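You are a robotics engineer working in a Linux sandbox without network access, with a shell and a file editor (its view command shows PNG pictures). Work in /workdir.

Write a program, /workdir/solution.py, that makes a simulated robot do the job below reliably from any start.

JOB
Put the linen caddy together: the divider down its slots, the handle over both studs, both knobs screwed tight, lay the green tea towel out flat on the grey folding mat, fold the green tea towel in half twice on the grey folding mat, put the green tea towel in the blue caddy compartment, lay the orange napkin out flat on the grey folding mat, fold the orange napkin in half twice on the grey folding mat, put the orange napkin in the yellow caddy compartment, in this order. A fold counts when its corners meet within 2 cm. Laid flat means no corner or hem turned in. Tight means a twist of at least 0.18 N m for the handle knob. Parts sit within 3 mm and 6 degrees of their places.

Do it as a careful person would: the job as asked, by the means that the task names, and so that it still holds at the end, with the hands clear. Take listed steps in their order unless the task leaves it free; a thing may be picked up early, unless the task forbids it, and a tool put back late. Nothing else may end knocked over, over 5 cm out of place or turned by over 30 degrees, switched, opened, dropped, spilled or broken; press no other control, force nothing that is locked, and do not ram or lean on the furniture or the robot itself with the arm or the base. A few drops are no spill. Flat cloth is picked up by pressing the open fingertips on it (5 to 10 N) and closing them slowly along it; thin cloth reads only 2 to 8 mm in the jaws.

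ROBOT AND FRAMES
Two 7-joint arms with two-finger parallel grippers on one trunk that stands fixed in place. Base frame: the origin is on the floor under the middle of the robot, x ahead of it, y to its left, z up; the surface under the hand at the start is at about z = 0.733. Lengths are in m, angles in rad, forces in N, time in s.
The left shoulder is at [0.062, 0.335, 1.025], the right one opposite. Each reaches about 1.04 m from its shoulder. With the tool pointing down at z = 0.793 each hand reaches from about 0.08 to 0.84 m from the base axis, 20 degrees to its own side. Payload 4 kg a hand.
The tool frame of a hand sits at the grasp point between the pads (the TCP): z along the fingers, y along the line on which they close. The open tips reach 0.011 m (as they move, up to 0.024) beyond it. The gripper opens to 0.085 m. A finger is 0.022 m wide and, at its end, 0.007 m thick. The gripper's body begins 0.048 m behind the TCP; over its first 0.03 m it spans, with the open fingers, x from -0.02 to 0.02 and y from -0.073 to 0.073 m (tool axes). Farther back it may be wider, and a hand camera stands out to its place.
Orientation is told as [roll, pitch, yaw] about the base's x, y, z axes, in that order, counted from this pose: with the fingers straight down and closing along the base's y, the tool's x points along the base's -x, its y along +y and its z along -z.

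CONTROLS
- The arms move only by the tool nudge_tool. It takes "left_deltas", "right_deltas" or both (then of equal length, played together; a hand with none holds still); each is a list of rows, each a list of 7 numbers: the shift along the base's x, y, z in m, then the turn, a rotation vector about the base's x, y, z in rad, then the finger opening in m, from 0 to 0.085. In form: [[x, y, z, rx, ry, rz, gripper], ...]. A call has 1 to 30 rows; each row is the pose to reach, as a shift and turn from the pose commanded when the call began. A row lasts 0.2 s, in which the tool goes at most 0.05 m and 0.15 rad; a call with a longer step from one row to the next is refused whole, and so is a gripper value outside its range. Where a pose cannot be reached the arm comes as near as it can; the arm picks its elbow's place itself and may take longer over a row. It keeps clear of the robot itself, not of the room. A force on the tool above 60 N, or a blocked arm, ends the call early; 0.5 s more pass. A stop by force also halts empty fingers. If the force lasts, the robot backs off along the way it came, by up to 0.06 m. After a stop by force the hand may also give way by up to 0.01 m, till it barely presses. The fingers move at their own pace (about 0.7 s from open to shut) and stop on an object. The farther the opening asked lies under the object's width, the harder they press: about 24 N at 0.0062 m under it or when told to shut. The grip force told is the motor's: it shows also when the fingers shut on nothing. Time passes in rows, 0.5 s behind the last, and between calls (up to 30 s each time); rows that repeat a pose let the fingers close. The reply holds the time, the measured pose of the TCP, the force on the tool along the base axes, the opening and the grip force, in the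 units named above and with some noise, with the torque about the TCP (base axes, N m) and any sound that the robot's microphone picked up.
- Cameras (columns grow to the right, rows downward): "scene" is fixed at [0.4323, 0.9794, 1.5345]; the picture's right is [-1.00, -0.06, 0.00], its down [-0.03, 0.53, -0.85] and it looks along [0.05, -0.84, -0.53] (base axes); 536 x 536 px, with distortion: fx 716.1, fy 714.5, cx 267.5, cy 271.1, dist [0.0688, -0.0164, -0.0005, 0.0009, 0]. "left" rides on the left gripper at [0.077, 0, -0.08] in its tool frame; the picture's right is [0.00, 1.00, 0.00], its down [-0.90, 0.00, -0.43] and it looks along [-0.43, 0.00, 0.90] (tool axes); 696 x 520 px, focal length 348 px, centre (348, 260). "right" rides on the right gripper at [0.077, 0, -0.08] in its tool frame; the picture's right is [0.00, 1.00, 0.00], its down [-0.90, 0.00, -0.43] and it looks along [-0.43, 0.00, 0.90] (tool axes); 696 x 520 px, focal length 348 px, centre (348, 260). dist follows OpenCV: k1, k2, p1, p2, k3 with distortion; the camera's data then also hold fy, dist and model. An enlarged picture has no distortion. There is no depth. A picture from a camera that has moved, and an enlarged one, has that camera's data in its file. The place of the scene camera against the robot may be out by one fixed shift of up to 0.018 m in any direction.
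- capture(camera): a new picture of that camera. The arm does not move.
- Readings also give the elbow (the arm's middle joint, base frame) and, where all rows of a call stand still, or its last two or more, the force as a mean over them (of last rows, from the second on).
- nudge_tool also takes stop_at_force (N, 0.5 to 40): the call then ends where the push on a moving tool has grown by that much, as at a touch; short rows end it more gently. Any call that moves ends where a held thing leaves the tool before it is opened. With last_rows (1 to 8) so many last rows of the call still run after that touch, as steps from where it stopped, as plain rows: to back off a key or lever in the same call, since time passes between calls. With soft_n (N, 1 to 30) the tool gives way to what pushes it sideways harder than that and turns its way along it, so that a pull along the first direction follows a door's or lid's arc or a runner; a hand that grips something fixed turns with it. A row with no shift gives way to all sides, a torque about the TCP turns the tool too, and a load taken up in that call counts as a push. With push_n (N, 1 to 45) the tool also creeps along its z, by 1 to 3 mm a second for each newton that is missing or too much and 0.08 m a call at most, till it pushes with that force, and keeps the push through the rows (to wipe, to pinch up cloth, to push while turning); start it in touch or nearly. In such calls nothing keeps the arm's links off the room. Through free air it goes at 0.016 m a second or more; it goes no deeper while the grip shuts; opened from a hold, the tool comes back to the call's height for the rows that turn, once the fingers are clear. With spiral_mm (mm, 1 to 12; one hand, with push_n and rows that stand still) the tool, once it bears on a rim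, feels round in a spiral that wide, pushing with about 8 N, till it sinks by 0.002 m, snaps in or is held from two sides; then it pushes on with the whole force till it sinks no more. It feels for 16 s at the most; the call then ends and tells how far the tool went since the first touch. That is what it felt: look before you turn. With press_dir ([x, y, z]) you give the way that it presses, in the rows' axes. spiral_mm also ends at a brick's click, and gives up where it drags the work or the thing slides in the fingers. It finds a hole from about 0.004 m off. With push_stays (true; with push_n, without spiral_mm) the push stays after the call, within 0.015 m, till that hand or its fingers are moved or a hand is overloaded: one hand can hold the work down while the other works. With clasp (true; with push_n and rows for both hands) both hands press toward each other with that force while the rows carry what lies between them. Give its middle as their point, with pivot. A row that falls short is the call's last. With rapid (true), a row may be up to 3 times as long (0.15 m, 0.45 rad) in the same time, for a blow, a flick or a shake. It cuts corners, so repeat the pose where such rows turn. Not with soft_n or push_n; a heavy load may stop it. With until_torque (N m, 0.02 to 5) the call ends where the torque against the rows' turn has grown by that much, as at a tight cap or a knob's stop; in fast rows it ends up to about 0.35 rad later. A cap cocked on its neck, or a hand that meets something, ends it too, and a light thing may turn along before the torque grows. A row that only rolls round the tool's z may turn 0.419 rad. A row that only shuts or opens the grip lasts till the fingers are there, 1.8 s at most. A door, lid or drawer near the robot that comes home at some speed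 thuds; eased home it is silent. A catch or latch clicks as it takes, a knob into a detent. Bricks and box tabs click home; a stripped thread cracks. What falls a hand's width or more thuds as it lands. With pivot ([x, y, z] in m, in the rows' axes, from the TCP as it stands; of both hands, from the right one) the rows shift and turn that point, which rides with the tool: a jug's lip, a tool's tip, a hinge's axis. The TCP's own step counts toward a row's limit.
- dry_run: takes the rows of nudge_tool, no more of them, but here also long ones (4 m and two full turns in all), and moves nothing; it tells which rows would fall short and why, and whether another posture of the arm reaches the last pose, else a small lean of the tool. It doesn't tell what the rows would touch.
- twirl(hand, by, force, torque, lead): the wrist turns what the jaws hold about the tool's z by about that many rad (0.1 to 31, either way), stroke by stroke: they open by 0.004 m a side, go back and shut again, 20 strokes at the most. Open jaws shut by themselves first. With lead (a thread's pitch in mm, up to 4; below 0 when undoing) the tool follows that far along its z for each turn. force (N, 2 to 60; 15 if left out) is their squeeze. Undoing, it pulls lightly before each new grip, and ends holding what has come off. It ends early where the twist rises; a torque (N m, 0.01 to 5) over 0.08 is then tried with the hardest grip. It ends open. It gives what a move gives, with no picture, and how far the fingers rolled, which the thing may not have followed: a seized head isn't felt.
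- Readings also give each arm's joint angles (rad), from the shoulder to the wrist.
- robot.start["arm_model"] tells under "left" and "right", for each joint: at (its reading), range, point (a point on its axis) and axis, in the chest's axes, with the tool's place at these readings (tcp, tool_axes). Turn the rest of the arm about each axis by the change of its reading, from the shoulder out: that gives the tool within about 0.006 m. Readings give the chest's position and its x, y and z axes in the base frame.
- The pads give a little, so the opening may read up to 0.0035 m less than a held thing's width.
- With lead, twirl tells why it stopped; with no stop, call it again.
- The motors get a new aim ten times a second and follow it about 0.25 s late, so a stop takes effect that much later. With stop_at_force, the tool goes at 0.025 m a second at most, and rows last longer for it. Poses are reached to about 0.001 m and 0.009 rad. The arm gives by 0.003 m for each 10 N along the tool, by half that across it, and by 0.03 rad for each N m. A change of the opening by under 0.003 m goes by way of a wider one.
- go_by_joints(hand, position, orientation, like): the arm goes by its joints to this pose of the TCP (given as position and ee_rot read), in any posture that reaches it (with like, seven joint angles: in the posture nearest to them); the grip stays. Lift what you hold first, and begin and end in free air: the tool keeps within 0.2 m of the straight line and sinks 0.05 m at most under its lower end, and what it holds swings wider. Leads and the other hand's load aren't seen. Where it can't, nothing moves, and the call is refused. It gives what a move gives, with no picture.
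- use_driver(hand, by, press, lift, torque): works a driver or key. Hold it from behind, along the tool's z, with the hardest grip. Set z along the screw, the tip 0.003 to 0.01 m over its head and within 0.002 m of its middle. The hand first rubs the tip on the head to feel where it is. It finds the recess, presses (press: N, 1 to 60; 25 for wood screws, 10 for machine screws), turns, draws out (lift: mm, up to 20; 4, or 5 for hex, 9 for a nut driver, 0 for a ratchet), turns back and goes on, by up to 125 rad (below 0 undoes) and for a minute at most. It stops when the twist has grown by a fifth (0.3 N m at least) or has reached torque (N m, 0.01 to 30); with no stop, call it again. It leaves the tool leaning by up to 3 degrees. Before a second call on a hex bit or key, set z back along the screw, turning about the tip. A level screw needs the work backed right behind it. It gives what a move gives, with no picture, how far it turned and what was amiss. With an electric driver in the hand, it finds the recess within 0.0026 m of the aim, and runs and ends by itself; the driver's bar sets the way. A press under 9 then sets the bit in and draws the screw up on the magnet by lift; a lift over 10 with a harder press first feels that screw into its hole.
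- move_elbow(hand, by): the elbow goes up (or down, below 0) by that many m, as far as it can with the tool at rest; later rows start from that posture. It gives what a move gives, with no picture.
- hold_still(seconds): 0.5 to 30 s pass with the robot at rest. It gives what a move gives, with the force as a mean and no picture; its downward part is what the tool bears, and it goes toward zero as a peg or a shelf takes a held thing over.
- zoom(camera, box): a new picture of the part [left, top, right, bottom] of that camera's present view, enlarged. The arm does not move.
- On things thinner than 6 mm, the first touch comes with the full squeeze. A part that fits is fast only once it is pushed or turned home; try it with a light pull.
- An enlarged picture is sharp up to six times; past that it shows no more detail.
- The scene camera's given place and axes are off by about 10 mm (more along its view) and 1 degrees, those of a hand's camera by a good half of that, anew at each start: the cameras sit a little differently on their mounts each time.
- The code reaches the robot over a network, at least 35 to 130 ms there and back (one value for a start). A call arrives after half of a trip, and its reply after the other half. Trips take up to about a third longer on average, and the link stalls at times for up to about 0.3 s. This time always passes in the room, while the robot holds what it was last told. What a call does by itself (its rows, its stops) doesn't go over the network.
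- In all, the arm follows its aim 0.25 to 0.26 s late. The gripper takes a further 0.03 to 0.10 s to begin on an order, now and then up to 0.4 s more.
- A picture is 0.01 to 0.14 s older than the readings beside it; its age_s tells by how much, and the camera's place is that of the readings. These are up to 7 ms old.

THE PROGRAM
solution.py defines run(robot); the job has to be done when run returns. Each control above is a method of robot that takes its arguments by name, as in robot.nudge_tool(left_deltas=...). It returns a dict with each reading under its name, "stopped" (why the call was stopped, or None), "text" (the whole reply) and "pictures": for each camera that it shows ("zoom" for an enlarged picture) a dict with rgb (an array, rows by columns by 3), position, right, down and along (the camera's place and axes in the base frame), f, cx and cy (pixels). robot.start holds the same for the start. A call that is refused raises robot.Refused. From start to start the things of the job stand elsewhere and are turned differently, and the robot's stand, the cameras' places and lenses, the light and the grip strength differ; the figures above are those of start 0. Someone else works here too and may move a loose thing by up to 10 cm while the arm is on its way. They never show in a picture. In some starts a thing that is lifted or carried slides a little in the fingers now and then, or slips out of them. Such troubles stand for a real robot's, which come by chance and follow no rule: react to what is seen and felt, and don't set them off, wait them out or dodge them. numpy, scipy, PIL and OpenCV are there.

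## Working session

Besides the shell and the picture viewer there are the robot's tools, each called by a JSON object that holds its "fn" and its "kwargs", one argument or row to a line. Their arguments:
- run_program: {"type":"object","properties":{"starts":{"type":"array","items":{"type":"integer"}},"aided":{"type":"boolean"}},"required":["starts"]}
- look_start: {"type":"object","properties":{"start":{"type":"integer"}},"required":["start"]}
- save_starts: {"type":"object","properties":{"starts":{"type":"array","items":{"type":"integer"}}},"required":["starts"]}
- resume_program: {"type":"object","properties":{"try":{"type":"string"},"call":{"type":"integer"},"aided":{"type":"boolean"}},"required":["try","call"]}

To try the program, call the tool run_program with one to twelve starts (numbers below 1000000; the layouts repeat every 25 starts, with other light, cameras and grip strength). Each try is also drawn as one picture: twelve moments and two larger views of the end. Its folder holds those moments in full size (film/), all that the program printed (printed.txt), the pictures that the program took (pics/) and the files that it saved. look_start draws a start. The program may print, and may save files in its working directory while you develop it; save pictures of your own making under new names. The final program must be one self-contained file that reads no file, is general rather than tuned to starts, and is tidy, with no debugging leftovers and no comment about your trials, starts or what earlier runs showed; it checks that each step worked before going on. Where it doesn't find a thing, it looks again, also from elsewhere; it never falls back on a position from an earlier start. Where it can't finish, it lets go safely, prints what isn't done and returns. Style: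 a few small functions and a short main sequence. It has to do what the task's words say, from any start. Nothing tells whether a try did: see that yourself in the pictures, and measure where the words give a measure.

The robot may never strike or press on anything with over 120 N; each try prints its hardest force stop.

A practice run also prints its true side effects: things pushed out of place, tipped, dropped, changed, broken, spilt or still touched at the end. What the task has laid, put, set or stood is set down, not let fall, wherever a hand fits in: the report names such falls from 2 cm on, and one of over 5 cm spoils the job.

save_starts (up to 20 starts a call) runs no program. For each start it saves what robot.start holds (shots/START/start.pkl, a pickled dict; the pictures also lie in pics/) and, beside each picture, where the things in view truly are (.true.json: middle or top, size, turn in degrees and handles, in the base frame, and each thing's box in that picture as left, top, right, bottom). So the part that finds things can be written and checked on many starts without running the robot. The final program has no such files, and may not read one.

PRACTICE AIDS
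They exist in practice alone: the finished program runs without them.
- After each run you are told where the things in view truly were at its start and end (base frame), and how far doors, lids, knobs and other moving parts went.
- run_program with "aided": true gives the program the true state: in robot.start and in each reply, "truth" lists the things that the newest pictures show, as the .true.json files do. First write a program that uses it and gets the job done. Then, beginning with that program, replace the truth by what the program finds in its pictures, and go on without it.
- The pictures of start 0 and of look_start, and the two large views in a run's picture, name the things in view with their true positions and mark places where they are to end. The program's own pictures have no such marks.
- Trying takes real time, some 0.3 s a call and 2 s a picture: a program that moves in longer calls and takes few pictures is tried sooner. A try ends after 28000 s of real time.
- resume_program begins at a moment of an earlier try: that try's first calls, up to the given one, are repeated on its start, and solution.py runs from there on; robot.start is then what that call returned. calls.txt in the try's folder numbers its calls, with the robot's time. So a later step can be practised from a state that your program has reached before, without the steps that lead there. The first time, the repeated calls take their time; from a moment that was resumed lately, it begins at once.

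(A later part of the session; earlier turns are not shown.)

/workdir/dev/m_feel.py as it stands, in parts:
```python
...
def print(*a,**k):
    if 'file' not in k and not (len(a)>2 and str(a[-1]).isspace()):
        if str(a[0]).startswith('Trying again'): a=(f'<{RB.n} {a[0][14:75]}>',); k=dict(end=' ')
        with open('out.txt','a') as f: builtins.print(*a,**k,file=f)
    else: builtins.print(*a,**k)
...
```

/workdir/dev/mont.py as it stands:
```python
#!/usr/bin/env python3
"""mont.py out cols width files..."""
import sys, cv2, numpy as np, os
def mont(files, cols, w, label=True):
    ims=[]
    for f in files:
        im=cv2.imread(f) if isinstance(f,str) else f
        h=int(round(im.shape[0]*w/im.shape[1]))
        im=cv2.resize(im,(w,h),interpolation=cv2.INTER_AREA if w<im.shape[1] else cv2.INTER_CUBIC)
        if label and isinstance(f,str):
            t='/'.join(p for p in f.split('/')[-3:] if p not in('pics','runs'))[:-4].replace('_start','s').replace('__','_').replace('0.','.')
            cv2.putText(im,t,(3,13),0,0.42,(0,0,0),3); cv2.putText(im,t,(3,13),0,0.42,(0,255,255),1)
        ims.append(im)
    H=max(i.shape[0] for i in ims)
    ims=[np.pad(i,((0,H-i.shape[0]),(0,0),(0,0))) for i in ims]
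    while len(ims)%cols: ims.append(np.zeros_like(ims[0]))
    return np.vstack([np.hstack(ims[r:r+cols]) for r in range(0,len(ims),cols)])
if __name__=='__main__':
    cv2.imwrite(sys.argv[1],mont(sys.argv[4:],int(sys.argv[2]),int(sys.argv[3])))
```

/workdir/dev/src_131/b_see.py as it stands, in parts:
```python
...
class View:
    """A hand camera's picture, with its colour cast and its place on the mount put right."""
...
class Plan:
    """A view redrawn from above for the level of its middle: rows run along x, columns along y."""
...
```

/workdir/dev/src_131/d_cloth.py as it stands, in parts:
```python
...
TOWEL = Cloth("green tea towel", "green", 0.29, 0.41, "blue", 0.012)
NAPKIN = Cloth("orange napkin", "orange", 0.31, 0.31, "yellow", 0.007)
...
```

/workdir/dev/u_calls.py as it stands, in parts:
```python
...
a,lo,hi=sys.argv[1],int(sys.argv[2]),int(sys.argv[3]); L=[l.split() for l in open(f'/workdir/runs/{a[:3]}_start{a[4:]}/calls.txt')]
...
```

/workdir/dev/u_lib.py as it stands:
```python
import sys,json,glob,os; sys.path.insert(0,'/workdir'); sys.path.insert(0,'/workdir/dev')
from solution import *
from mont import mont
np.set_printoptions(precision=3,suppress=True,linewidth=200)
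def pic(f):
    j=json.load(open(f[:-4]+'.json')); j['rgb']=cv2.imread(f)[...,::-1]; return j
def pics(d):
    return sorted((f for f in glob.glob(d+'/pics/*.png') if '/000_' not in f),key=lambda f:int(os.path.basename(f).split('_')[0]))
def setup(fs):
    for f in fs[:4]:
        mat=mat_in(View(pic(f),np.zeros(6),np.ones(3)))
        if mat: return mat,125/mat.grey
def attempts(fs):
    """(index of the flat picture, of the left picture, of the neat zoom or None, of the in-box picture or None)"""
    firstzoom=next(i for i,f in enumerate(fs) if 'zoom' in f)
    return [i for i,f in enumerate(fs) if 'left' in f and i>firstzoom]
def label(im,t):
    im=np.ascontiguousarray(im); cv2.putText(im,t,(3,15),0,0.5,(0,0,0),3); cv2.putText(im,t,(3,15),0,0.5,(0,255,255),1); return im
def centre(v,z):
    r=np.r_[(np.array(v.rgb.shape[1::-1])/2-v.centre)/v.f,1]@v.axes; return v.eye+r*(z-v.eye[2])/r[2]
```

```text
The caddy is put together, with the tea towel and the napkin folded in it.

start 228: the program ran to its end; ended at 3737 s after 1893 calls; force stops 1, the hardest at 60 N; side effects: none; picture: runs/131_start228/film.png
truly, at the start (base frame, m): caddy divider middle [0.616, -0.199, 0.761], turned 92.0 degrees; caddy handle middle [0.417, -0.148, 0.741], turned -90.0 degrees; handle knob middle [0.462, -0.345, 0.744], turned -47.0 degrees; handle knob middle [0.624, -0.361, 0.744], turned -37.0 degrees; green tea towel middle [0.408, 0.165, 0.746], its own corners [[0.402, 0.256, 0.731], [0.363, 0.202, 0.735], [0.502, 0.066, 0.731], [0.533, 0.121, 0.732]], 28% lying open; grey folding mat top [0.55, -0.185, 0.733], turned -90.0 degrees; blue caddy compartment top [0.429, -0.545, 0.736], turned -90.0 degrees; orange napkin middle [0.716, 0.169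, 0.75], its own corners [[0.747, 0.2, 0.73], [0.798, 0.142, 0.758], [0.791, 0.128, 0.751], [0.62, 0.226, 0.731]], 23% lying open; yellow caddy compartment top [0.672, -0.545, 0.736], turned -90.0 degrees; linen caddy middle [0.54, -0.545, 0.805], turned -90.0 degrees; fountain tower middle [0.49, 0.378, 0.797], turned -90.0 degrees
truly, at the end (base frame, m): caddy divider middle [0.561, -0.546, 0.764], turned 89.0 degrees; caddy handle middle [0.561, -0.545, 0.858], turned -91.0 degrees; handle knob middle [0.562, -0.428, 0.877], turned 114.0 degrees; handle knob middle [0.559, -0.662, 0.877], turned -86.0 degrees; green tea towel middle [0.244, -0.014, 0.578], its own corners [[0.285, -0.03, 0.429], [0.223, -0.038, 0.352], [0.269, 0.126, 0.596], [0.252, -0.058, 0.743]], 11% lying open; grey folding mat top [0.55, -0.185, 0.733], turned -90.0 degrees; blue caddy compartment top [0.429, -0.543, 0.736], turned -91.0 degrees; orange napkin middle [0.716, 0.169, 0.75], its own corners [[0.747, 0.2, 0.73], [0.798, 0.142, 0.758], [0.791, 0.128, 0.751], [0.62, 0.226, 0.731]], 23% lying open; yellow caddy compartment top [0.672, -0.546, 0.736], turned -91.0 degrees; linen caddy middle [0.54, -0.545, 0.805], turned -91.0 degrees; fountain tower middle [0.49, 0.378, 0.797], turned -90.0 degrees; fountain crown middle [0.35, 0.498, 0.742], turned -90.0 degrees; small tier middle [0.375, 0.393, 0.743], turned -90.0 degrees; medium tier middle [0.475, 0.483, 0.743], turned -90.0 degrees; fountain auger middle [0.585, 0.398, 0.819], turned -90.0 degrees; tier spacer middle [0.34, 0.593, 0.738], turned -90.0 degrees
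: a move was cut short (stopped in row 3 (right hand): the held thing left the tool; the commanded pose is now the measured one).
Trying again: a move was cut short (stopped in row 4 (right hand): the held thing left the tool; the commanded pose is now the measured one).
Trying again: a move was cut short (stopped in row 3 (right hand): the held thing left the tool; the commanded pose is now the measured one).
Trying again: a move was cut short (stopped in row 4 (right hand): the held thing left the tool; the commanded pose is now the measured one).
Trying again: a move was cut short (stopped in row 3 (right hand): the held thing left the tool; the commanded pose is now the measured one).
Trying again: a move was cut short (stopped in row 4 (right hand): the held thing left the tool; the commanded pose is now the measured one).
Trying again: a move was cut short (stopped in row 4 (right hand): the held thing left the tool; the commanded pose is now the measured one).
Trying again: a move was cut short (stopped in row 4 (right hand): the held thing left the tool; the commanded pose is now the measured one).
Trying again: a move was cut short (stopped in row 4 (right hand): the held thing left the tool; the commanded pose is now the measured one).
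Trying again: the green tea towel does not come to lie flat.
Trying again: a move was cut short (stopped in row 4 (right hand): the held thing left the tool; the commanded pose is now the measured one).
Trying again: a move was cut short (stopped in row 4 (right hand): the held thing left the tool; the commanded pose is now the measured one).
Trying again: a move was cut short (stopped in row 5 (right hand): the held thing left the tool; the commanded pose is now the measured one).
Trying again: a move was cut short (stopped in row 5 (right hand): the held thing left the tool; the commanded pose is now the measured one).
Trying again: a move was cut short (stopped in row 4 (right hand): the held thing left the tool; the commanded pose is now the measured one).
Trying again: a move was cut short (stopped in row 5 (right hand): the held thing left the tool; the commanded pose is now the measured one).
Trying again: the green tea towel is nowhere to be seen.
Trying again: the green tea towel is nowhere to be seen.
Trying again: the green tea towel is nowhere to be seen.
Trying again: the green tea towel is nowhere to be seen.
Not done: the green tea towel, the orange napkin; the green tea towel is nowhere to be seen.

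start 229: the program ran to its end; ended at 2483 s after 1047 calls; force stops 0; side effects: none; picture: runs/131_start229/film.png
truly, at the start (base frame, m): caddy divider middle [0.607, -0.256, 0.761], turned 86.0 degrees; caddy handle middle [0.525, -0.199, 0.741], turned -83.0 degrees; handle knob middle [0.325, -0.331, 0.744], turned -94.0 degrees; handle knob middle [0.415, -0.331, 0.744], turned 4.0 degrees; green tea towel middle [0.407, 0.102, 0.747], its own corners [[0.407, 0.204, 0.731], [0.355, 0.132, 0.732], [0.487, -0.01, 0.734], [0.545, 0.071, 0.732]], 29% lying open; grey folding mat top [0.55, -0.185, 0.733], turned -90.0 degrees; blue caddy compartment top [0.429, -0.545, 0.736], turned -90.0 degrees; orange napkin middle [0.68, 0.177, 0.747], its own corners [[0.723, 0.195, 0.731], [0.762, 0.117, 0.742], [0.734, 0.135, 0.746], [0.599, 0.295, 0.731]], 30% lying open; yellow caddy compartment top [0.672, -0.545, 0.736], turned -90.0 degrees; linen caddy middle [0.54, -0.545, 0.805], turned -90.0 degrees; fountain tower middle [0.49, 0.378, 0.797], turned -90.0 degrees; fountain auger middle [0.585, 0.398, 0.819], turned -90.0 degrees
truly, at the end (base frame, m): caddy divider middle [0.558, -0.544, 0.764], turned 89.0 degrees; caddy handle middle [0.557, -0.546, 0.858], turned -91.0 degrees; handle knob middle [0.559, -0.428, 0.877], turned -63.0 degrees; handle knob middle [0.557, -0.662, 0.877], turned 44.0 degrees; green tea towel middle [0.415, -0.566, 0.741], its own corners [[0.318, -0.491, 0.739], [0.313, -0.501, 0.739], [0.316, -0.501, 0.737], [0.315, -0.5, 0.742]], 25% lying open; grey folding mat top [0.55, -0.185, 0.733], turned -90.0 degrees; blue caddy compartment top [0.426, -0.544, 0.736], turned -91.0 degrees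; orange napkin middle [0.681, -0.567, 0.739], its own corners [[0.602, -0.5, 0.737], [0.621, -0.503, 0.745], [0.607, -0.493, 0.74], [0.603, -0.503, 0.737]], 26% lying open; yellow caddy compartment top [0.669, -0.547, 0.736], turned -91.0 degrees; linen caddy middle [0.538, -0.545, 0.805], turned -91.0 degrees; fountain tower middle [0.49, 0.378, 0.797], turned -90.0 degrees; fountain crown middle [0.35, 0.498, 0.742], turned -90.0 degrees; small tier middle [0.375, 0.393, 0.743], turned -90.0 degrees; fountain auger middle [0.585, 0.398, 0.819], turned -90.0 degrees; medium tier middle [0.475, 0.483, 0.743], turned -90.0 degrees; tier spacer middle [0.34, 0.593, 0.738], turned -90.0 degrees
Trying again: a move was cut short (stopped in row 12 (left hand): the held thing left the tool; the commanded pose is now the measured one).
Trying again: a move was cut short (stopped in row 3 (left hand): the held thing left the tool; the commanded pose is now the measured one).
Trying again: the cloth does not come taut between the hands.
The caddy is put together, with the tea towel and the napkin folded in it.

start 230: the program ran to its end; ended at 3446 s after 1519 calls; force stops 0; side effects: none; picture: runs/131_start230/film.png
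truly, at the start (base frame, m): caddy divider middle [0.449, -0.08, 0.761], turned 27.0 degrees; caddy handle middle [0.47, -0.251, 0.741], turned 169.0 degrees; handle knob middle [0.662, -0.28, 0.744], turned 158.0 degrees; handle knob middle [0.444, -0.179, 0.744], turned 81.0 degrees; green tea towel middle [0.416, 0.168, 0.745], its own corners [[0.386, 0.25, 0.731], [0.356, 0.184, 0.732], [0.512, 0.089, 0.731], [0.561, 0.181, 0.732]], 31% lying open; grey folding mat top [0.55, -0.185, 0.733], turned -90.0 degrees; blue caddy compartment top [0.429, -0.545, 0.736], turned -90.0 degrees; orange napkin middle [0.651, 0.185, 0.747], its own corners [[0.693, 0.212, 0.731], [0.738, 0.15, 0.741], [0.661, 0.105, 0.731], [0.58, 0.3, 0.731]], 27% lying open; yellow caddy compartment top [0.672, -0.545, 0.736], turned -90.0 degrees; linen caddy middle [0.54, -0.545, 0.805], turned -90.0 degrees; fountain tower middle [0.49, 0.378, 0.797], turned -90.0 degrees; fountain auger middle [0.585, 0.398, 0.819], turned -90.0 degrees
truly, at the end (base frame, m): caddy divider middle [0.563, -0.541, 0.764], turned 90.0 degrees; caddy handle middle [0.563, -0.542, 0.858], turned 90.0 degrees; handle knob middle [0.562, -0.425, 0.877], turned -163.0 degrees; handle knob middle [0.562, -0.659, 0.877], turned 124.0 degrees; green tea towel middle [0.42, -0.564, 0.741], its own corners [[0.321, -0.489, 0.74], [0.324, -0.502, 0.741], [0.322, -0.499, 0.737], [0.321, -0.494, 0.743]], 26% lying open; grey folding mat top [0.55, -0.185, 0.733], turned -90.0 degrees; blue caddy compartment top [0.431, -0.542, 0.736], turned -90.0 degrees; orange napkin middle [0.684, -0.551, 0.739], its own corners [[0.609, -0.479, 0.737], [0.608, -0.476, 0.738], [0.609, -0.477, 0.739], [0.611, -0.478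, 0.742]], 26% lying open; yellow caddy compartment top [0.674, -0.542, 0.736], turned -90.0 degrees; linen caddy middle [0.542, -0.542, 0.805], turned -90.0 degrees; fountain tower middle [0.49, 0.378, 0.797], turned -90.0 degrees; fountain crown middle [0.35, 0.498, 0.742], turned -90.0 degrees; small tier middle [0.375, 0.393, 0.743], turned -90.0 degrees; medium tier middle [0.475, 0.483, 0.743], turned -90.0 degrees; fountain auger middle [0.585, 0.398, 0.819], turned -90.0 degrees; tier spacer middle [0.34, 0.593, 0.738], turned -90.0 degrees
Trying again: the pinch took no cloth.
Trying again: a move was cut short (stopped in row 19 (left hand): the held thing left the tool; the commanded pose is now the measured one).
Trying again: the cloth lies where the hands cannot get at it.
The caddy is put together, with the tea towel and the napkin folded in it.

start 231: the program ran to its end; ended at 1608 s after 638 calls; force stops 0; side effects: none; picture: runs/131_start231/film.png
truly, at the start (base frame, m): caddy divider middle [0.769, -0.275, 0.761], turned -43.0 degrees; caddy handle middle [0.668, -0.131, 0.741], turned -6.0 degrees; handle knob middle [0.518, -0.296, 0.744], turned 41.0 degrees; handle knob middle [0.634, -0.26, 0.744], turned 119.0 degrees; green tea towel middle [0.492, 0.18, 0.747], its own corners [[0.475, 0.269, 0.731], [0.44, 0.197, 0.732], [0.589, 0.089, 0.731], [0.626, 0.186, 0.732]], 28% lying open; grey folding mat top [0.65, -0.185, 0.733], turned -90.0 degrees; blue caddy compartment top [0.529, -0.545, 0.736], turned -90.0 degrees; orange napkin middle [0.76, 0.183, 0.749], its own corners [[0.788, 0.201, 0.73], [0.819, 0.133, 0.734], [0.832, 0.182, 0.75], [0.663, 0.271, 0.731]], 24% lying open; yellow caddy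 compartment top [0.772, -0.545, 0.736], turned -90.0 degrees; fountain tower middle [0.59, 0.378, 0.797], turned -90.0 degrees; small tier middle [0.475, 0.393, 0.743], turned -90.0 degrees; fountain auger middle [0.685, 0.398, 0.819], turned -90.0 degrees; peg stand middle [0.685, 0.398, 0.741], turned -90.0 degrees; linen caddy middle [0.64, -0.545, 0.805], turned -90.0 degrees; medium tier middle [0.575, 0.483, 0.743], turned -90.0 degrees; fountain crown middle [0.45, 0.498, 0.742], turned -90.0 degrees
truly, at the end (base frame, m): caddy divider middle [0.659, -0.543, 0.764], turned -90.0 degrees; caddy handle middle [0.659, -0.541, 0.858], turned -90.0 degrees; handle knob middle [0.659, -0.425, 0.877], turned 81.0 degrees; handle knob middle [0.658, -0.659, 0.877], turned 165.0 degrees; green tea towel middle [0.517, -0.554, 0.74], its own corners [[0.414, -0.489, 0.742], [0.414, -0.497, 0.737], [0.412, -0.494, 0.738], [0.416, -0.487, 0.738]], 26% lying open; grey folding mat top [0.65, -0.185, 0.733], turned -90.0 degrees; blue caddy compartment top [0.527, -0.542, 0.736], turned -90.0 degrees; orange napkin middle [0.79, -0.55, 0.739], its own corners [[0.711, -0.483, 0.737], [0.716, -0.479, 0.747], [0.714, -0.478, 0.739], [0.712, -0.477, 0.737]], 26% lying open; yellow caddy compartment top [0.77, -0.542, 0.736], turned -90.0 degrees; linen caddy middle [0.638, -0.542, 0.805], turned -90.0 degrees; small tier middle [0.475, 0.393, 0.743], turned -90.0 degrees; fountain tower middle [0.59, 0.378, 0.797], turned -90.0 degrees; medium tier middle [0.575, 0.483, 0.743], turned -90.0 degrees
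Trying again: a move was cut short (stopped in row 3 (right hand): the held thing left the tool; the commanded pose is now the measured one).
The caddy is put together, with the tea towel and the napkin folded in it.

start 232: the program ran to its end; ended at 2382 s after 1003 calls; force stops 0; side effects: none; picture: runs/131_start232/film.png
truly, at the start (base frame, m): caddy divider middle [0.564, -0.271, 0.761], turned -97.0 degrees; caddy handle middle [0.43, -0.231, 0.741], turned -78.0 degrees; handle knob middle [0.334, -0.358, 0.744], turned -124.0 degrees; handle knob middle [0.668, -0.239, 0.744], turned 10.0 degrees; green tea towel middle [0.318, 0.119, 0.748], its own corners [[0.287, 0.209, 0.731], [0.264, 0.139, 0.733], [0.431, 0.074, 0.731], [0.446, 0.096, 0.734]], 25% lying open; grey folding mat top [0.5, -0.185, 0.733], turned -90.0 degrees; blue caddy compartment top [0.379, -0.545, 0.736], turned -90.0 degrees; orange napkin middle [0.617, 0.185, 0.747], its own corners [[0.651, 0.217, 0.73], [0.685, 0.138, 0.741], [0.636, 0.083, 0.736], [0.532, 0.274, 0.73]], 26% lying open; yellow caddy compartment top [0.622, -0.545, 0.736], turned -90.0 degrees; linen caddy middle [0.49, -0.545, 0.805], turned -90.0 degrees; fountain tower middle [0.44, 0.378, 0.797], turned -90.0 degrees; fountain auger middle [0.535, 0.398, 0.819], turned -90.0 degrees; peg stand middle [0.535, 0.398, 0.741], turned -90.0 degrees; small tier middle [0.325, 0.393, 0.743], turned -90.0 degrees
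truly, at the end (base frame, m): caddy divider middle [0.511, -0.545, 0.764], turned -89.0 degrees; caddy handle middle [0.512, -0.546, 0.858], turned -90.0 degrees; handle knob middle [0.51, -0.428, 0.877], turned -88.0 degrees; handle knob middle [0.512, -0.662, 0.877], turned 50.0 degrees; green tea towel middle [0.374, -0.558, 0.74], its own corners [[0.266, -0.505, 0.739], [0.267, -0.502, 0.743], [0.267, -0.502, 0.745], [0.27, -0.505, 0.737]], 26% lying open; grey folding mat top [0.5, -0.185, 0.733], turned -90.0 degrees; blue caddy compartment top [0.379, -0.546, 0.736], turned -90.0 degrees; orange napkin middle [0.636, -0.551, 0.739], its own corners [[0.556, -0.488, 0.749], [0.555, -0.486, 0.737], [0.555, -0.484, 0.741], [0.556, -0.489, 0.741]], 26% lying open; yellow caddy compartment top [0.622, -0.544, 0.736], turned -90.0 degrees; linen caddy middle [0.491, -0.545, 0.805], turned -90.0 degrees; fountain tower middle [0.44, 0.378, 0.797], turned -90.0 degrees; fountain auger middle [0.535, 0.398, 0.819], turned -90.0 degrees; medium tier middle [0.425, 0.483, 0.743], turned -90.0 degrees; small tier middle [0.325, 0.393, 0.743], turned -90.0 degrees; fountain crown middle [0.3, 0.498, 0.742], turned -90.0 degrees; fountain base middle [0.44, 0.633, 0.772], turned -90.0 degrees
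Trying again: the corners of the orange napkin do not meet.
Trying again: the pinch took no cloth.
The caddy is put together, with the tea towel and the napkin folded in it.

start 233: the program ran to its end; ended at 1983 s after 858 calls; force stops 1, the hardest at 60 N; side effects: orange napkin is still touched; picture: runs/131_start233/film.png
truly, at the start (base frame, m): caddy divider middle [0.44, -0.265, 0.761], turned 26.0 degrees; caddy handle middle [0.571, -0.127, 0.741], turned -91.0 degrees; handle knob middle [0.56, -0.363, 0.744], turned -166.0 degrees; handle knob middle [0.359, -0.114, 0.744], turned -97.0 degrees; green tea towel middle [0.392, 0.169, 0.745], its own corners [[0.376, 0.257, 0.731], [0.335, 0.198, 0.734], [0.488, 0.072, 0.731], [0.515, 0.177, 0.731]], 29% lying open; grey folding mat top [0.55, -0.185, 0.733], turned -90.0 degrees; blue caddy compartment top [0.429, -0.545, 0.736], turned -90.0 degrees; orange napkin middle [0.666, 0.177, 0.747], its own corners [[0.698, 0.214, 0.731], [0.749, 0.143, 0.737], [0.736, 0.149, 0.742], [0.559, 0.26, 0.733]], 27% lying open; yellow caddy compartment top [0.672, -0.545, 0.736], turned -90.0 degrees; linen caddy middle [0.54, -0.545, 0.805], turned -90.0 degrees; fountain tower middle [0.49, 0.378, 0.797], turned -90.0 degrees; fountain auger middle [0.585, 0.398, 0.819], turned -90.0 degrees; small tier middle [0.375, 0.393, 0.743], turned -90.0 degrees; peg stand middle [0.585, 0.398, 0.741], turned -90.0 degrees
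truly, at the end (base frame, m): caddy divider middle [0.556, -0.548, 0.764], turned 90.0 degrees; caddy handle middle [0.556, -0.548, 0.858], turned -90.0 degrees; handle knob middle [0.555, -0.665, 0.877], turned 0.0 degrees; handle knob middle [0.556, -0.431, 0.877], turned -56.0 degrees; green tea towel middle [0.413, -0.56, 0.74], its own corners [[0.312, -0.494, 0.738], [0.314, -0.495, 0.748], [0.311, -0.497, 0.75], [0.312, -0.496, 0.737]], 26% lying open; grey folding mat top [0.55, -0.185, 0.733], turned -90.0 degrees; blue caddy compartment top [0.424, -0.548, 0.736], turned -90.0 degrees; orange napkin middle [0.398, -0.623, 0.891], its own corners [[0.385, -0.683, 1.036], [0.37, -0.631, 0.753], [0.363, -0.597, 0.743], [0.463, -0.722, 0.94]], 14% lying open; yellow caddy compartment top [0.667, -0.549, 0.736], turned -90.0 degrees; fountain tower middle [0.49, 0.378, 0.797], turned -90.0 degrees; linen caddy middle [0.536, -0.548, 0.805], turned -90.0 degrees; small tier middle [0.375, 0.393, 0.743], turned -90.0 degrees; fountain auger middle [0.585, 0.398, 0.819], turned -90.0 degrees
now the measured one).
Trying again: a move was cut short (stopped in row 9 (right hand): the held thing left the tool; the commanded pose is now the measured one).
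Trying again: a move was cut short (stopped in row 11 (right hand): the held thing left the tool; the commanded pose is now the measured one).
Trying again: a move was cut short (stopped in row 12 (right hand): the held thing left the tool; the commanded pose is now the measured one).
Trying again: a move was cut short (stopped in row 5 (right hand): the held thing left the tool; the commanded pose is now the measured one).
Trying again: a move was cut short (stopped in row 7 (right hand): the held thing left the tool; the commanded pose is now the measured one).
Trying again: a move was cut short (stopped in row 12 (right hand): the held thing left the tool; the commanded pose is now the measured one).
Trying again: a move was cut short (stopped in row 14 (right hand): the held thing left the tool; the commanded pose is now the measured one).
Trying again: a move was cut short (stopped in row 14 (right hand): the arm was blocked; the commanded pose is now the measured one).
Trying again: a move was cut short (stopped in row 2 (right hand): the arm was blocked; the commanded pose is now the measured one).
Trying again: a move was cut short (stopped in row 6 (right hand): the arm was blocked; the commanded pose is now the measured one).
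Trying again: a move was cut short (stopped in row 3 (right hand): the arm was blocked; the commanded pose is now the measured one).
Trying again: a move was cut short (stopped in row 3 (right hand): the arm was blocked; the commanded pose is now the measured one).
Trying again: a move was cut short (stopped in row 3 (right hand): the arm was blocked; the commanded pose is now the measured one).
Trying again: a move was cut short (stopped in row 3 (right hand): the arm was blocked; the commanded pose is now the measured one).
Trying again: a move was cut short (stopped in row 3 (right hand): the arm was blocked; the commanded pose is now the measured one).
Trying again: a move was cut short (stopped in row 3 (right hand): the arm was blocked; the commanded pose is now the measured one).
Trying again: a move was cut short (stopped in row 3 (right hand): the arm was blocked; the commanded pose is now the measured one).
Not done: the orange napkin; a move was cut short (stopped in row 3 (right hand): the arm was blocked; the commanded pose is now the measured one).

start 234: the program ran to its end; ended at 5566 s after 2550 calls; force stops 0; side effects: none; picture: runs/131_start234/film.png
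truly, at the start (base frame, m): caddy divider middle [0.718, -0.275, 0.761], turned 72.0 degrees; caddy handle middle [0.589, -0.363, 0.741], turned -67.0 degrees; handle knob middle [0.374, -0.433, 0.744], turned -52.0 degrees; handle knob middle [0.489, -0.448, 0.744], turned -150.0 degrees; green tea towel middle [0.375, 0.083, 0.747], its own corners [[0.39, 0.169, 0.731], [0.328, 0.125, 0.741], [0.415, -0.046, 0.731], [0.496, 0.021, 0.731]], 27% lying open; grey folding mat top [0.55, -0.285, 0.733], turned -90.0 degrees; blue caddy compartment top [0.429, -0.645, 0.736], turned -90.0 degrees; orange napkin middle [0.705, 0.073, 0.749], its own corners [[0.728, 0.104, 0.731], [0.787, 0.076, 0.76], [0.766, 0.039, 0.745], [0.589, 0.104, 0.731]], 27% lying open; yellow caddy compartment top [0.672, -0.645, 0.736], turned -90.0 degrees; linen caddy middle [0.54, -0.645, 0.805], turned -90.0 degrees; fountain tower middle [0.49, 0.278, 0.797], turned -90.0 degrees; fountain auger middle [0.585, 0.298, 0.819], turned -90.0 degrees; peg stand middle [0.585, 0.298, 0.741], turned -90.0 degrees
truly, at the end (base frame, m): caddy divider middle [0.56, -0.643, 0.764], turned 90.0 degrees; caddy handle middle [0.56, -0.643, 0.858], turned -90.0 degrees; handle knob middle [0.559, -0.76, 0.877], turned -72.0 degrees; handle knob middle [0.561, -0.526, 0.877], turned 109.0 degrees; green tea towel middle [0.418, -0.653, 0.74], its own corners [[0.318, -0.589, 0.738], [0.318, -0.586, 0.744], [0.318, -0.585, 0.749], [0.318, -0.592, 0.737]], 26% lying open; grey folding mat top [0.55, -0.285, 0.733], turned -90.0 degrees; blue caddy compartment top [0.428, -0.643, 0.736], turned -90.0 degrees; orange napkin middle [0.681, -0.65, 0.741], its own corners [[0.599, -0.589, 0.738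], [0.597, -0.585, 0.737], [0.592, -0.589, 0.738], [0.626, -0.576, 0.741]], 26% lying open; yellow caddy compartment top [0.671, -0.644, 0.736], turned -90.0 degrees; linen caddy middle [0.54, -0.643, 0.805], turned -90.0 degrees; tier spacer middle [0.34, 0.493, 0.738], turned -90.0 degrees; fountain crown middle [0.35, 0.398, 0.742], turned -90.0 degrees; fountain base middle [0.49, 0.533, 0.772], turned -90.0 degrees; fountain tower middle [0.49, 0.278, 0.797], turned -90.0 degrees; medium tier middle [0.475, 0.383, 0.743], turned -90.0 degrees; small tier middle [0.375, 0.293, 0.743], turned -90.0 degrees
Trying again: a move was cut short (stopped in row 2 (right hand): the held thing left the tool; the commanded pose is now the measured one).
Trying again: the knob had fallen.
Trying again: a move was cut short (stopped in row 5 (right hand): the held thing left the tool; the commanded pose is now the measured one).
Trying again: the pinch took no cloth.
Trying again: the pinch took no cloth.
Trying again: a move was cut short (stopped in row 16 (left hand): the held thing left the tool; the commanded pose is now the measured one).
Trying again: a move was cut short (stopped in row 11 (left hand): the held thing left the tool; the commanded pose is now the measured one).
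Trying again: a move was cut short (stopped in row 14 (left hand): the held thing left the tool; the commanded pose is now the measured one).
Trying again: a move was cut short (stopped in row 4 (right hand): the held thing left the tool; the commanded pose is now the measured one).
Trying again: a move was cut short (stopped in row 11 (left hand): the held thing left the tool; the commanded pose is now the measured one).
Trying again: the corners of the orange napkin do not meet.
Trying again: a move was cut short (stopped in row 3 (right hand): the held thing left the tool; the commanded pose is now the measured one).
Trying again: a move was cut short (stopped in row 3 (right hand): the held thing left the tool; the commanded pose is now the measured one).
Trying again: the corners of the orange napkin do not meet.
Trying again: the pinch took no cloth.
Trying again: a move was cut short (stopped in row 6 (left hand): the held thing left the tool; the commanded pose is now the measured one).
Trying again: the corners of the orange napkin do not meet.
The caddy is put together, with the tea towel and the napkin folded in it.

start 236: the program ran to its end; ended at 191 s after 149 calls; force stops 0; side effects: none; picture: runs/131_start236/film.png
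truly, at the start (base frame, m): caddy divider middle [0.327, -0.205, 0.761], turned 87.0 degrees; caddy handle middle [0.584, -0.221, 0.741], turned 6.0 degrees; handle knob middle [0.362, -0.456, 0.744], turned 138.0 degrees; handle knob middle [0.505, -0.376, 0.744], turned 36.0 degrees; green tea towel middle [0.294, 0.028, 0.747], its own corners [[0.287, 0.117, 0.731], [0.251, 0.057, 0.733], [0.389, -0.057, 0.734], [0.313, 0.005, 0.781]], 26% lying open; grey folding mat top [0.5, -0.285, 0.733], turned -90.0 degrees; blue caddy compartment top [0.379, -0.645, 0.736], turned -90.0 degrees; orange napkin middle [0.58, 0.085, 0.746], its own corners [[0.623, 0.096, 0.732], [0.668, 0.047, 0.734], [0.582, -0.028, 0.731], [0.518, 0.2, 0.732]], 31% lying open; yellow caddy compartment top [0.622, -0.645, 0.736], turned -90.0 degrees; linen caddy middle [0.49, -0.645, 0.805], turned -90.0 degrees; fountain tower middle [0.44, 0.278, 0.797], turned -90.0 degrees; fountain auger middle [0.535, 0.298, 0.819], turned -90.0 degrees; small tier middle [0.325, 0.293, 0.743], turned -90.0 degrees; peg stand middle [0.535, 0.298, 0.741], turned -90.0 degrees
truly, at the end (base frame, m): caddy divider middle [0.383, -0.614, 0.743], turned 162.0 degrees; caddy handle middle [0.584, -0.221, 0.741], turned 6.0 degrees; handle knob middle [0.362, -0.456, 0.744], turned 138.0 degrees; handle knob middle [0.505, -0.376, 0.744], turned 36.0 degrees; green tea towel middle [0.294, 0.028, 0.747], its own corners [[0.287, 0.117, 0.731], [0.251, 0.057, 0.732], [0.389, -0.057, 0.734], [0.313, 0.005, 0.781]], 26% lying open; grey folding mat top [0.5, -0.285, 0.733], turned -90.0 degrees; blue caddy compartment top [0.378, -0.645, 0.736], turned -90.0 degrees; orange napkin middle [0.58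, 0.085, 0.746], its own corners [[0.623, 0.096, 0.732], [0.668, 0.047, 0.734], [0.582, -0.028, 0.731], [0.518, 0.2, 0.732]], 31% lying open; yellow caddy compartment top [0.621, -0.645, 0.736], turned -90.0 degrees; linen caddy middle [0.49, -0.645, 0.805], turned -90.0 degrees
Trying again: a move was cut short (stopped in row 16 (right hand): the held thing left the tool; the commanded pose is now the measured one).
Trying again: a stud is not to be seen.
Trying again: a stud is not to be seen.
Trying again: a stud is not to be seen.
Trying again: a stud is not to be seen.
Trying again: a stud is not to be seen.
Trying again: a stud is not to be seen.
Not done: the caddy, the green tea towel, the orange napkin; a stud is not to be seen.
```

```bash
cd /workdir; cp solution.py dev/solution_131.py; cat dev/u_calls.py; for s in 228 233; do sed 's/Trying again: //; s/a move was cut short (stopped in //; s/; the commanded.*//; s/the held thing left the tool/slip/' runs/131_start$s/printed.txt | uniq -c | awk '{$1=$1};1' | tr '\n' '|' | sed 's/ (right hand): slip/R/g; s/ (left hand): slip/L/g; s/1 row //g'| cut -c1-1500; echo; ls runs/131_start$s/pics/*.png | wc -l; done; python3 - <<'E'
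import sys; sys.path.insert(0,'dev')
from u_lib import *
fs=pics('runs/131_start236'); print(len(fs))
cv2.imwrite('view/a.png',mont([label(cv2.imread(f),os.path.basename(f)) for f in fs[-8:]],4,360))
fs=pics('runs/131_start233')
cv2.imwrite('view/b.png',mont([label(cv2.imread(f),os.path.basename(f)) for f in fs[-12:]]+[cv2.imread(f) for f in sorted(glob.glob('runs/131_start233/film/*.png'))[-3:]],5,300))
E
```

```text
import sys
a,lo,hi=sys.argv[1],int(sys.argv[2]),int(sys.argv[3]); L=[l.split() for l in open(f'/workdir/runs/{a[:3]}_start{a[4:]}/calls.txt')]
print(a,' '.join(f"{l[0]}{'' if l[3]=='nudge_tool' else l[3][:3].upper()}:{float(l[1])-float(p[1]):.1f}" for p,l in zip(L[lo-2:],L[lo-1:hi])),'t=',L[lo][1],L[hi-1][1])
12R|1 the knob lay too close to a wall.|1 the knob had fallen.|21R|5L|5R|5L|17R|8R|9R|11R|17R|7R|5 (right hand): the force on the tool passed its limit at 60 N (the readings are from after the stop)|5R|8R|10R|9R|10R|11R|2 row 10R|15R|1R|4R|2 row 6R|4R|2 row 6R|7R|2 row 6R|5R|2 row 9R|10R|3 row 15R|11L|2 row 8R|13R|3R|3 row 8R|1 the green tea towel does not come to lie flat.|10R|2 row 9R|10R|3R|4R|8R|16R|10R|13R|2 row 7R|9R|2 row 6R|12R|2 row 16R|3R|4R|7R|5 row 4R|3R|2 row 4R|3R|2 row 4R|3R|2 row 4R|5R|2 row 4R|5R|4R|1 the green tea towel does not come to lie flat.|3 row 4R|3R|12 row 4R|2 row 3R|2 row 4R|3R|4R|3R|3 row 4R|5R|2 row 4R|5R|4R|3R|4R|3R|4R|3R|4 row 4R|1 the green tea towel does not come to lie flat.|2 row 4R|2 row 5R|4R|5R|4 the green tea towel is nowhere to be seen.|1 Not done: the green tea towel, the orange napkin; the green tea towel is nowhere to be seen.|

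285
4R|1 the pinch took no cloth.|5L|5 (left hand): the arm was blocked|4L|7R|9R|10R|15 (right hand): the force on the tool passed its limit at 60 N (the readings are from after the stop)|5R|9R|13R|8R|11R|9R|12R|10R|15R|9R|10R|5R|10R|14R|6R|9R|11R|8R|2 row 13R|8R|2 row 9R|11R|12R|5R|7R|12R|14R|14 (right hand): the arm was blocked|2 (right hand): the arm was blocked|6 (right hand): the arm was blocked|7 row 3 (right hand): the arm was blocked|1 Not done: the orange napkin; row 3 (right hand): the arm was blocked|

113
65
```

View /workdir/view/a.png

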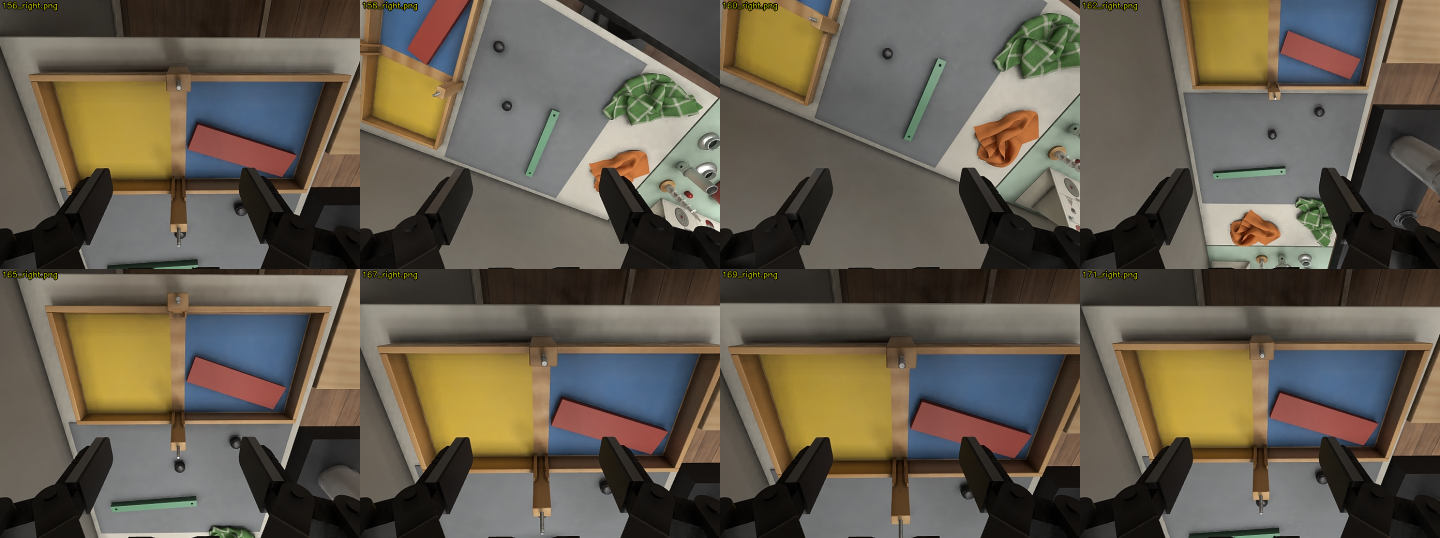

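View /workdir/view/b.png

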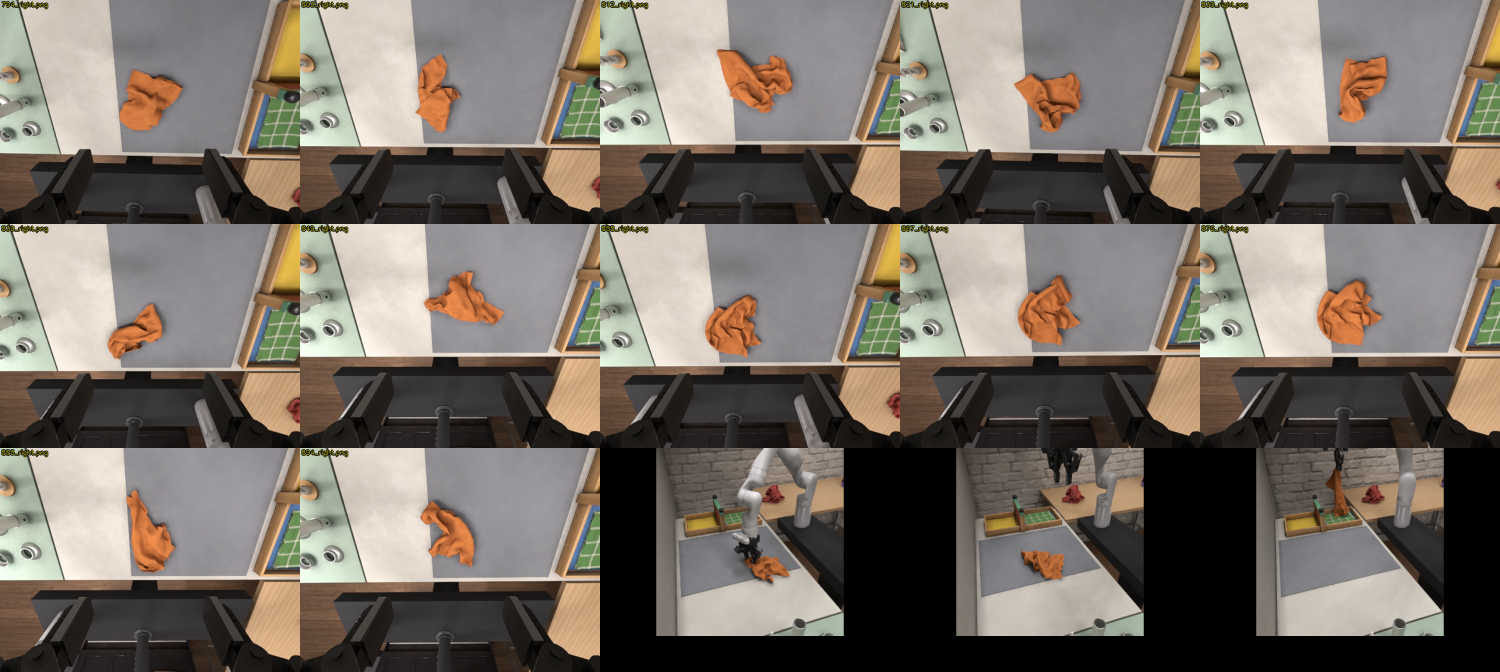

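```bash
cd /workdir; python3 - <<'E'
import sys; sys.path.insert(0,'dev')
from u_lib import *
ims=[]
for s,cloth in((233,NAPKIN),(228,TOWEL)):
    d=f'runs/131_start{s}'; fs=pics(d); mat,g=setup(fs)
    calls=[l.split() for l in open(d+'/calls.txt')]; shots=[int(c[0]) for c in calls if c[3] in('capture','zoom')]
    tw=max(int(c[0]) for c in calls if c[3]=='twirl')
    first=next(i for i,n in enumerate(shots) if n>tw) if s==228 else max(i for i,f in enumerate(fs) if 'left' in f)+8
    k=0
    for i in range(first,len(fs)):
        if 'right' not in fs[i]: continue
        v=View(pic(fs[i]),np.zeros(6),g)
        if v.eye[2]<1.15: continue
        p=Plan(v,np.array([0.48,-0.05,0.736]),0.3,0.002); ims.append(label(np.uint8(p.rgb.clip(0,255))[::-1,::-1,::-1],f'{s} {shots[i]}')); k+=1
        if k==(12 if s==233 else 18): break
cv2.imwrite('view/a.png',mont(ims,6,240))
E
```

```text
(no output)
```

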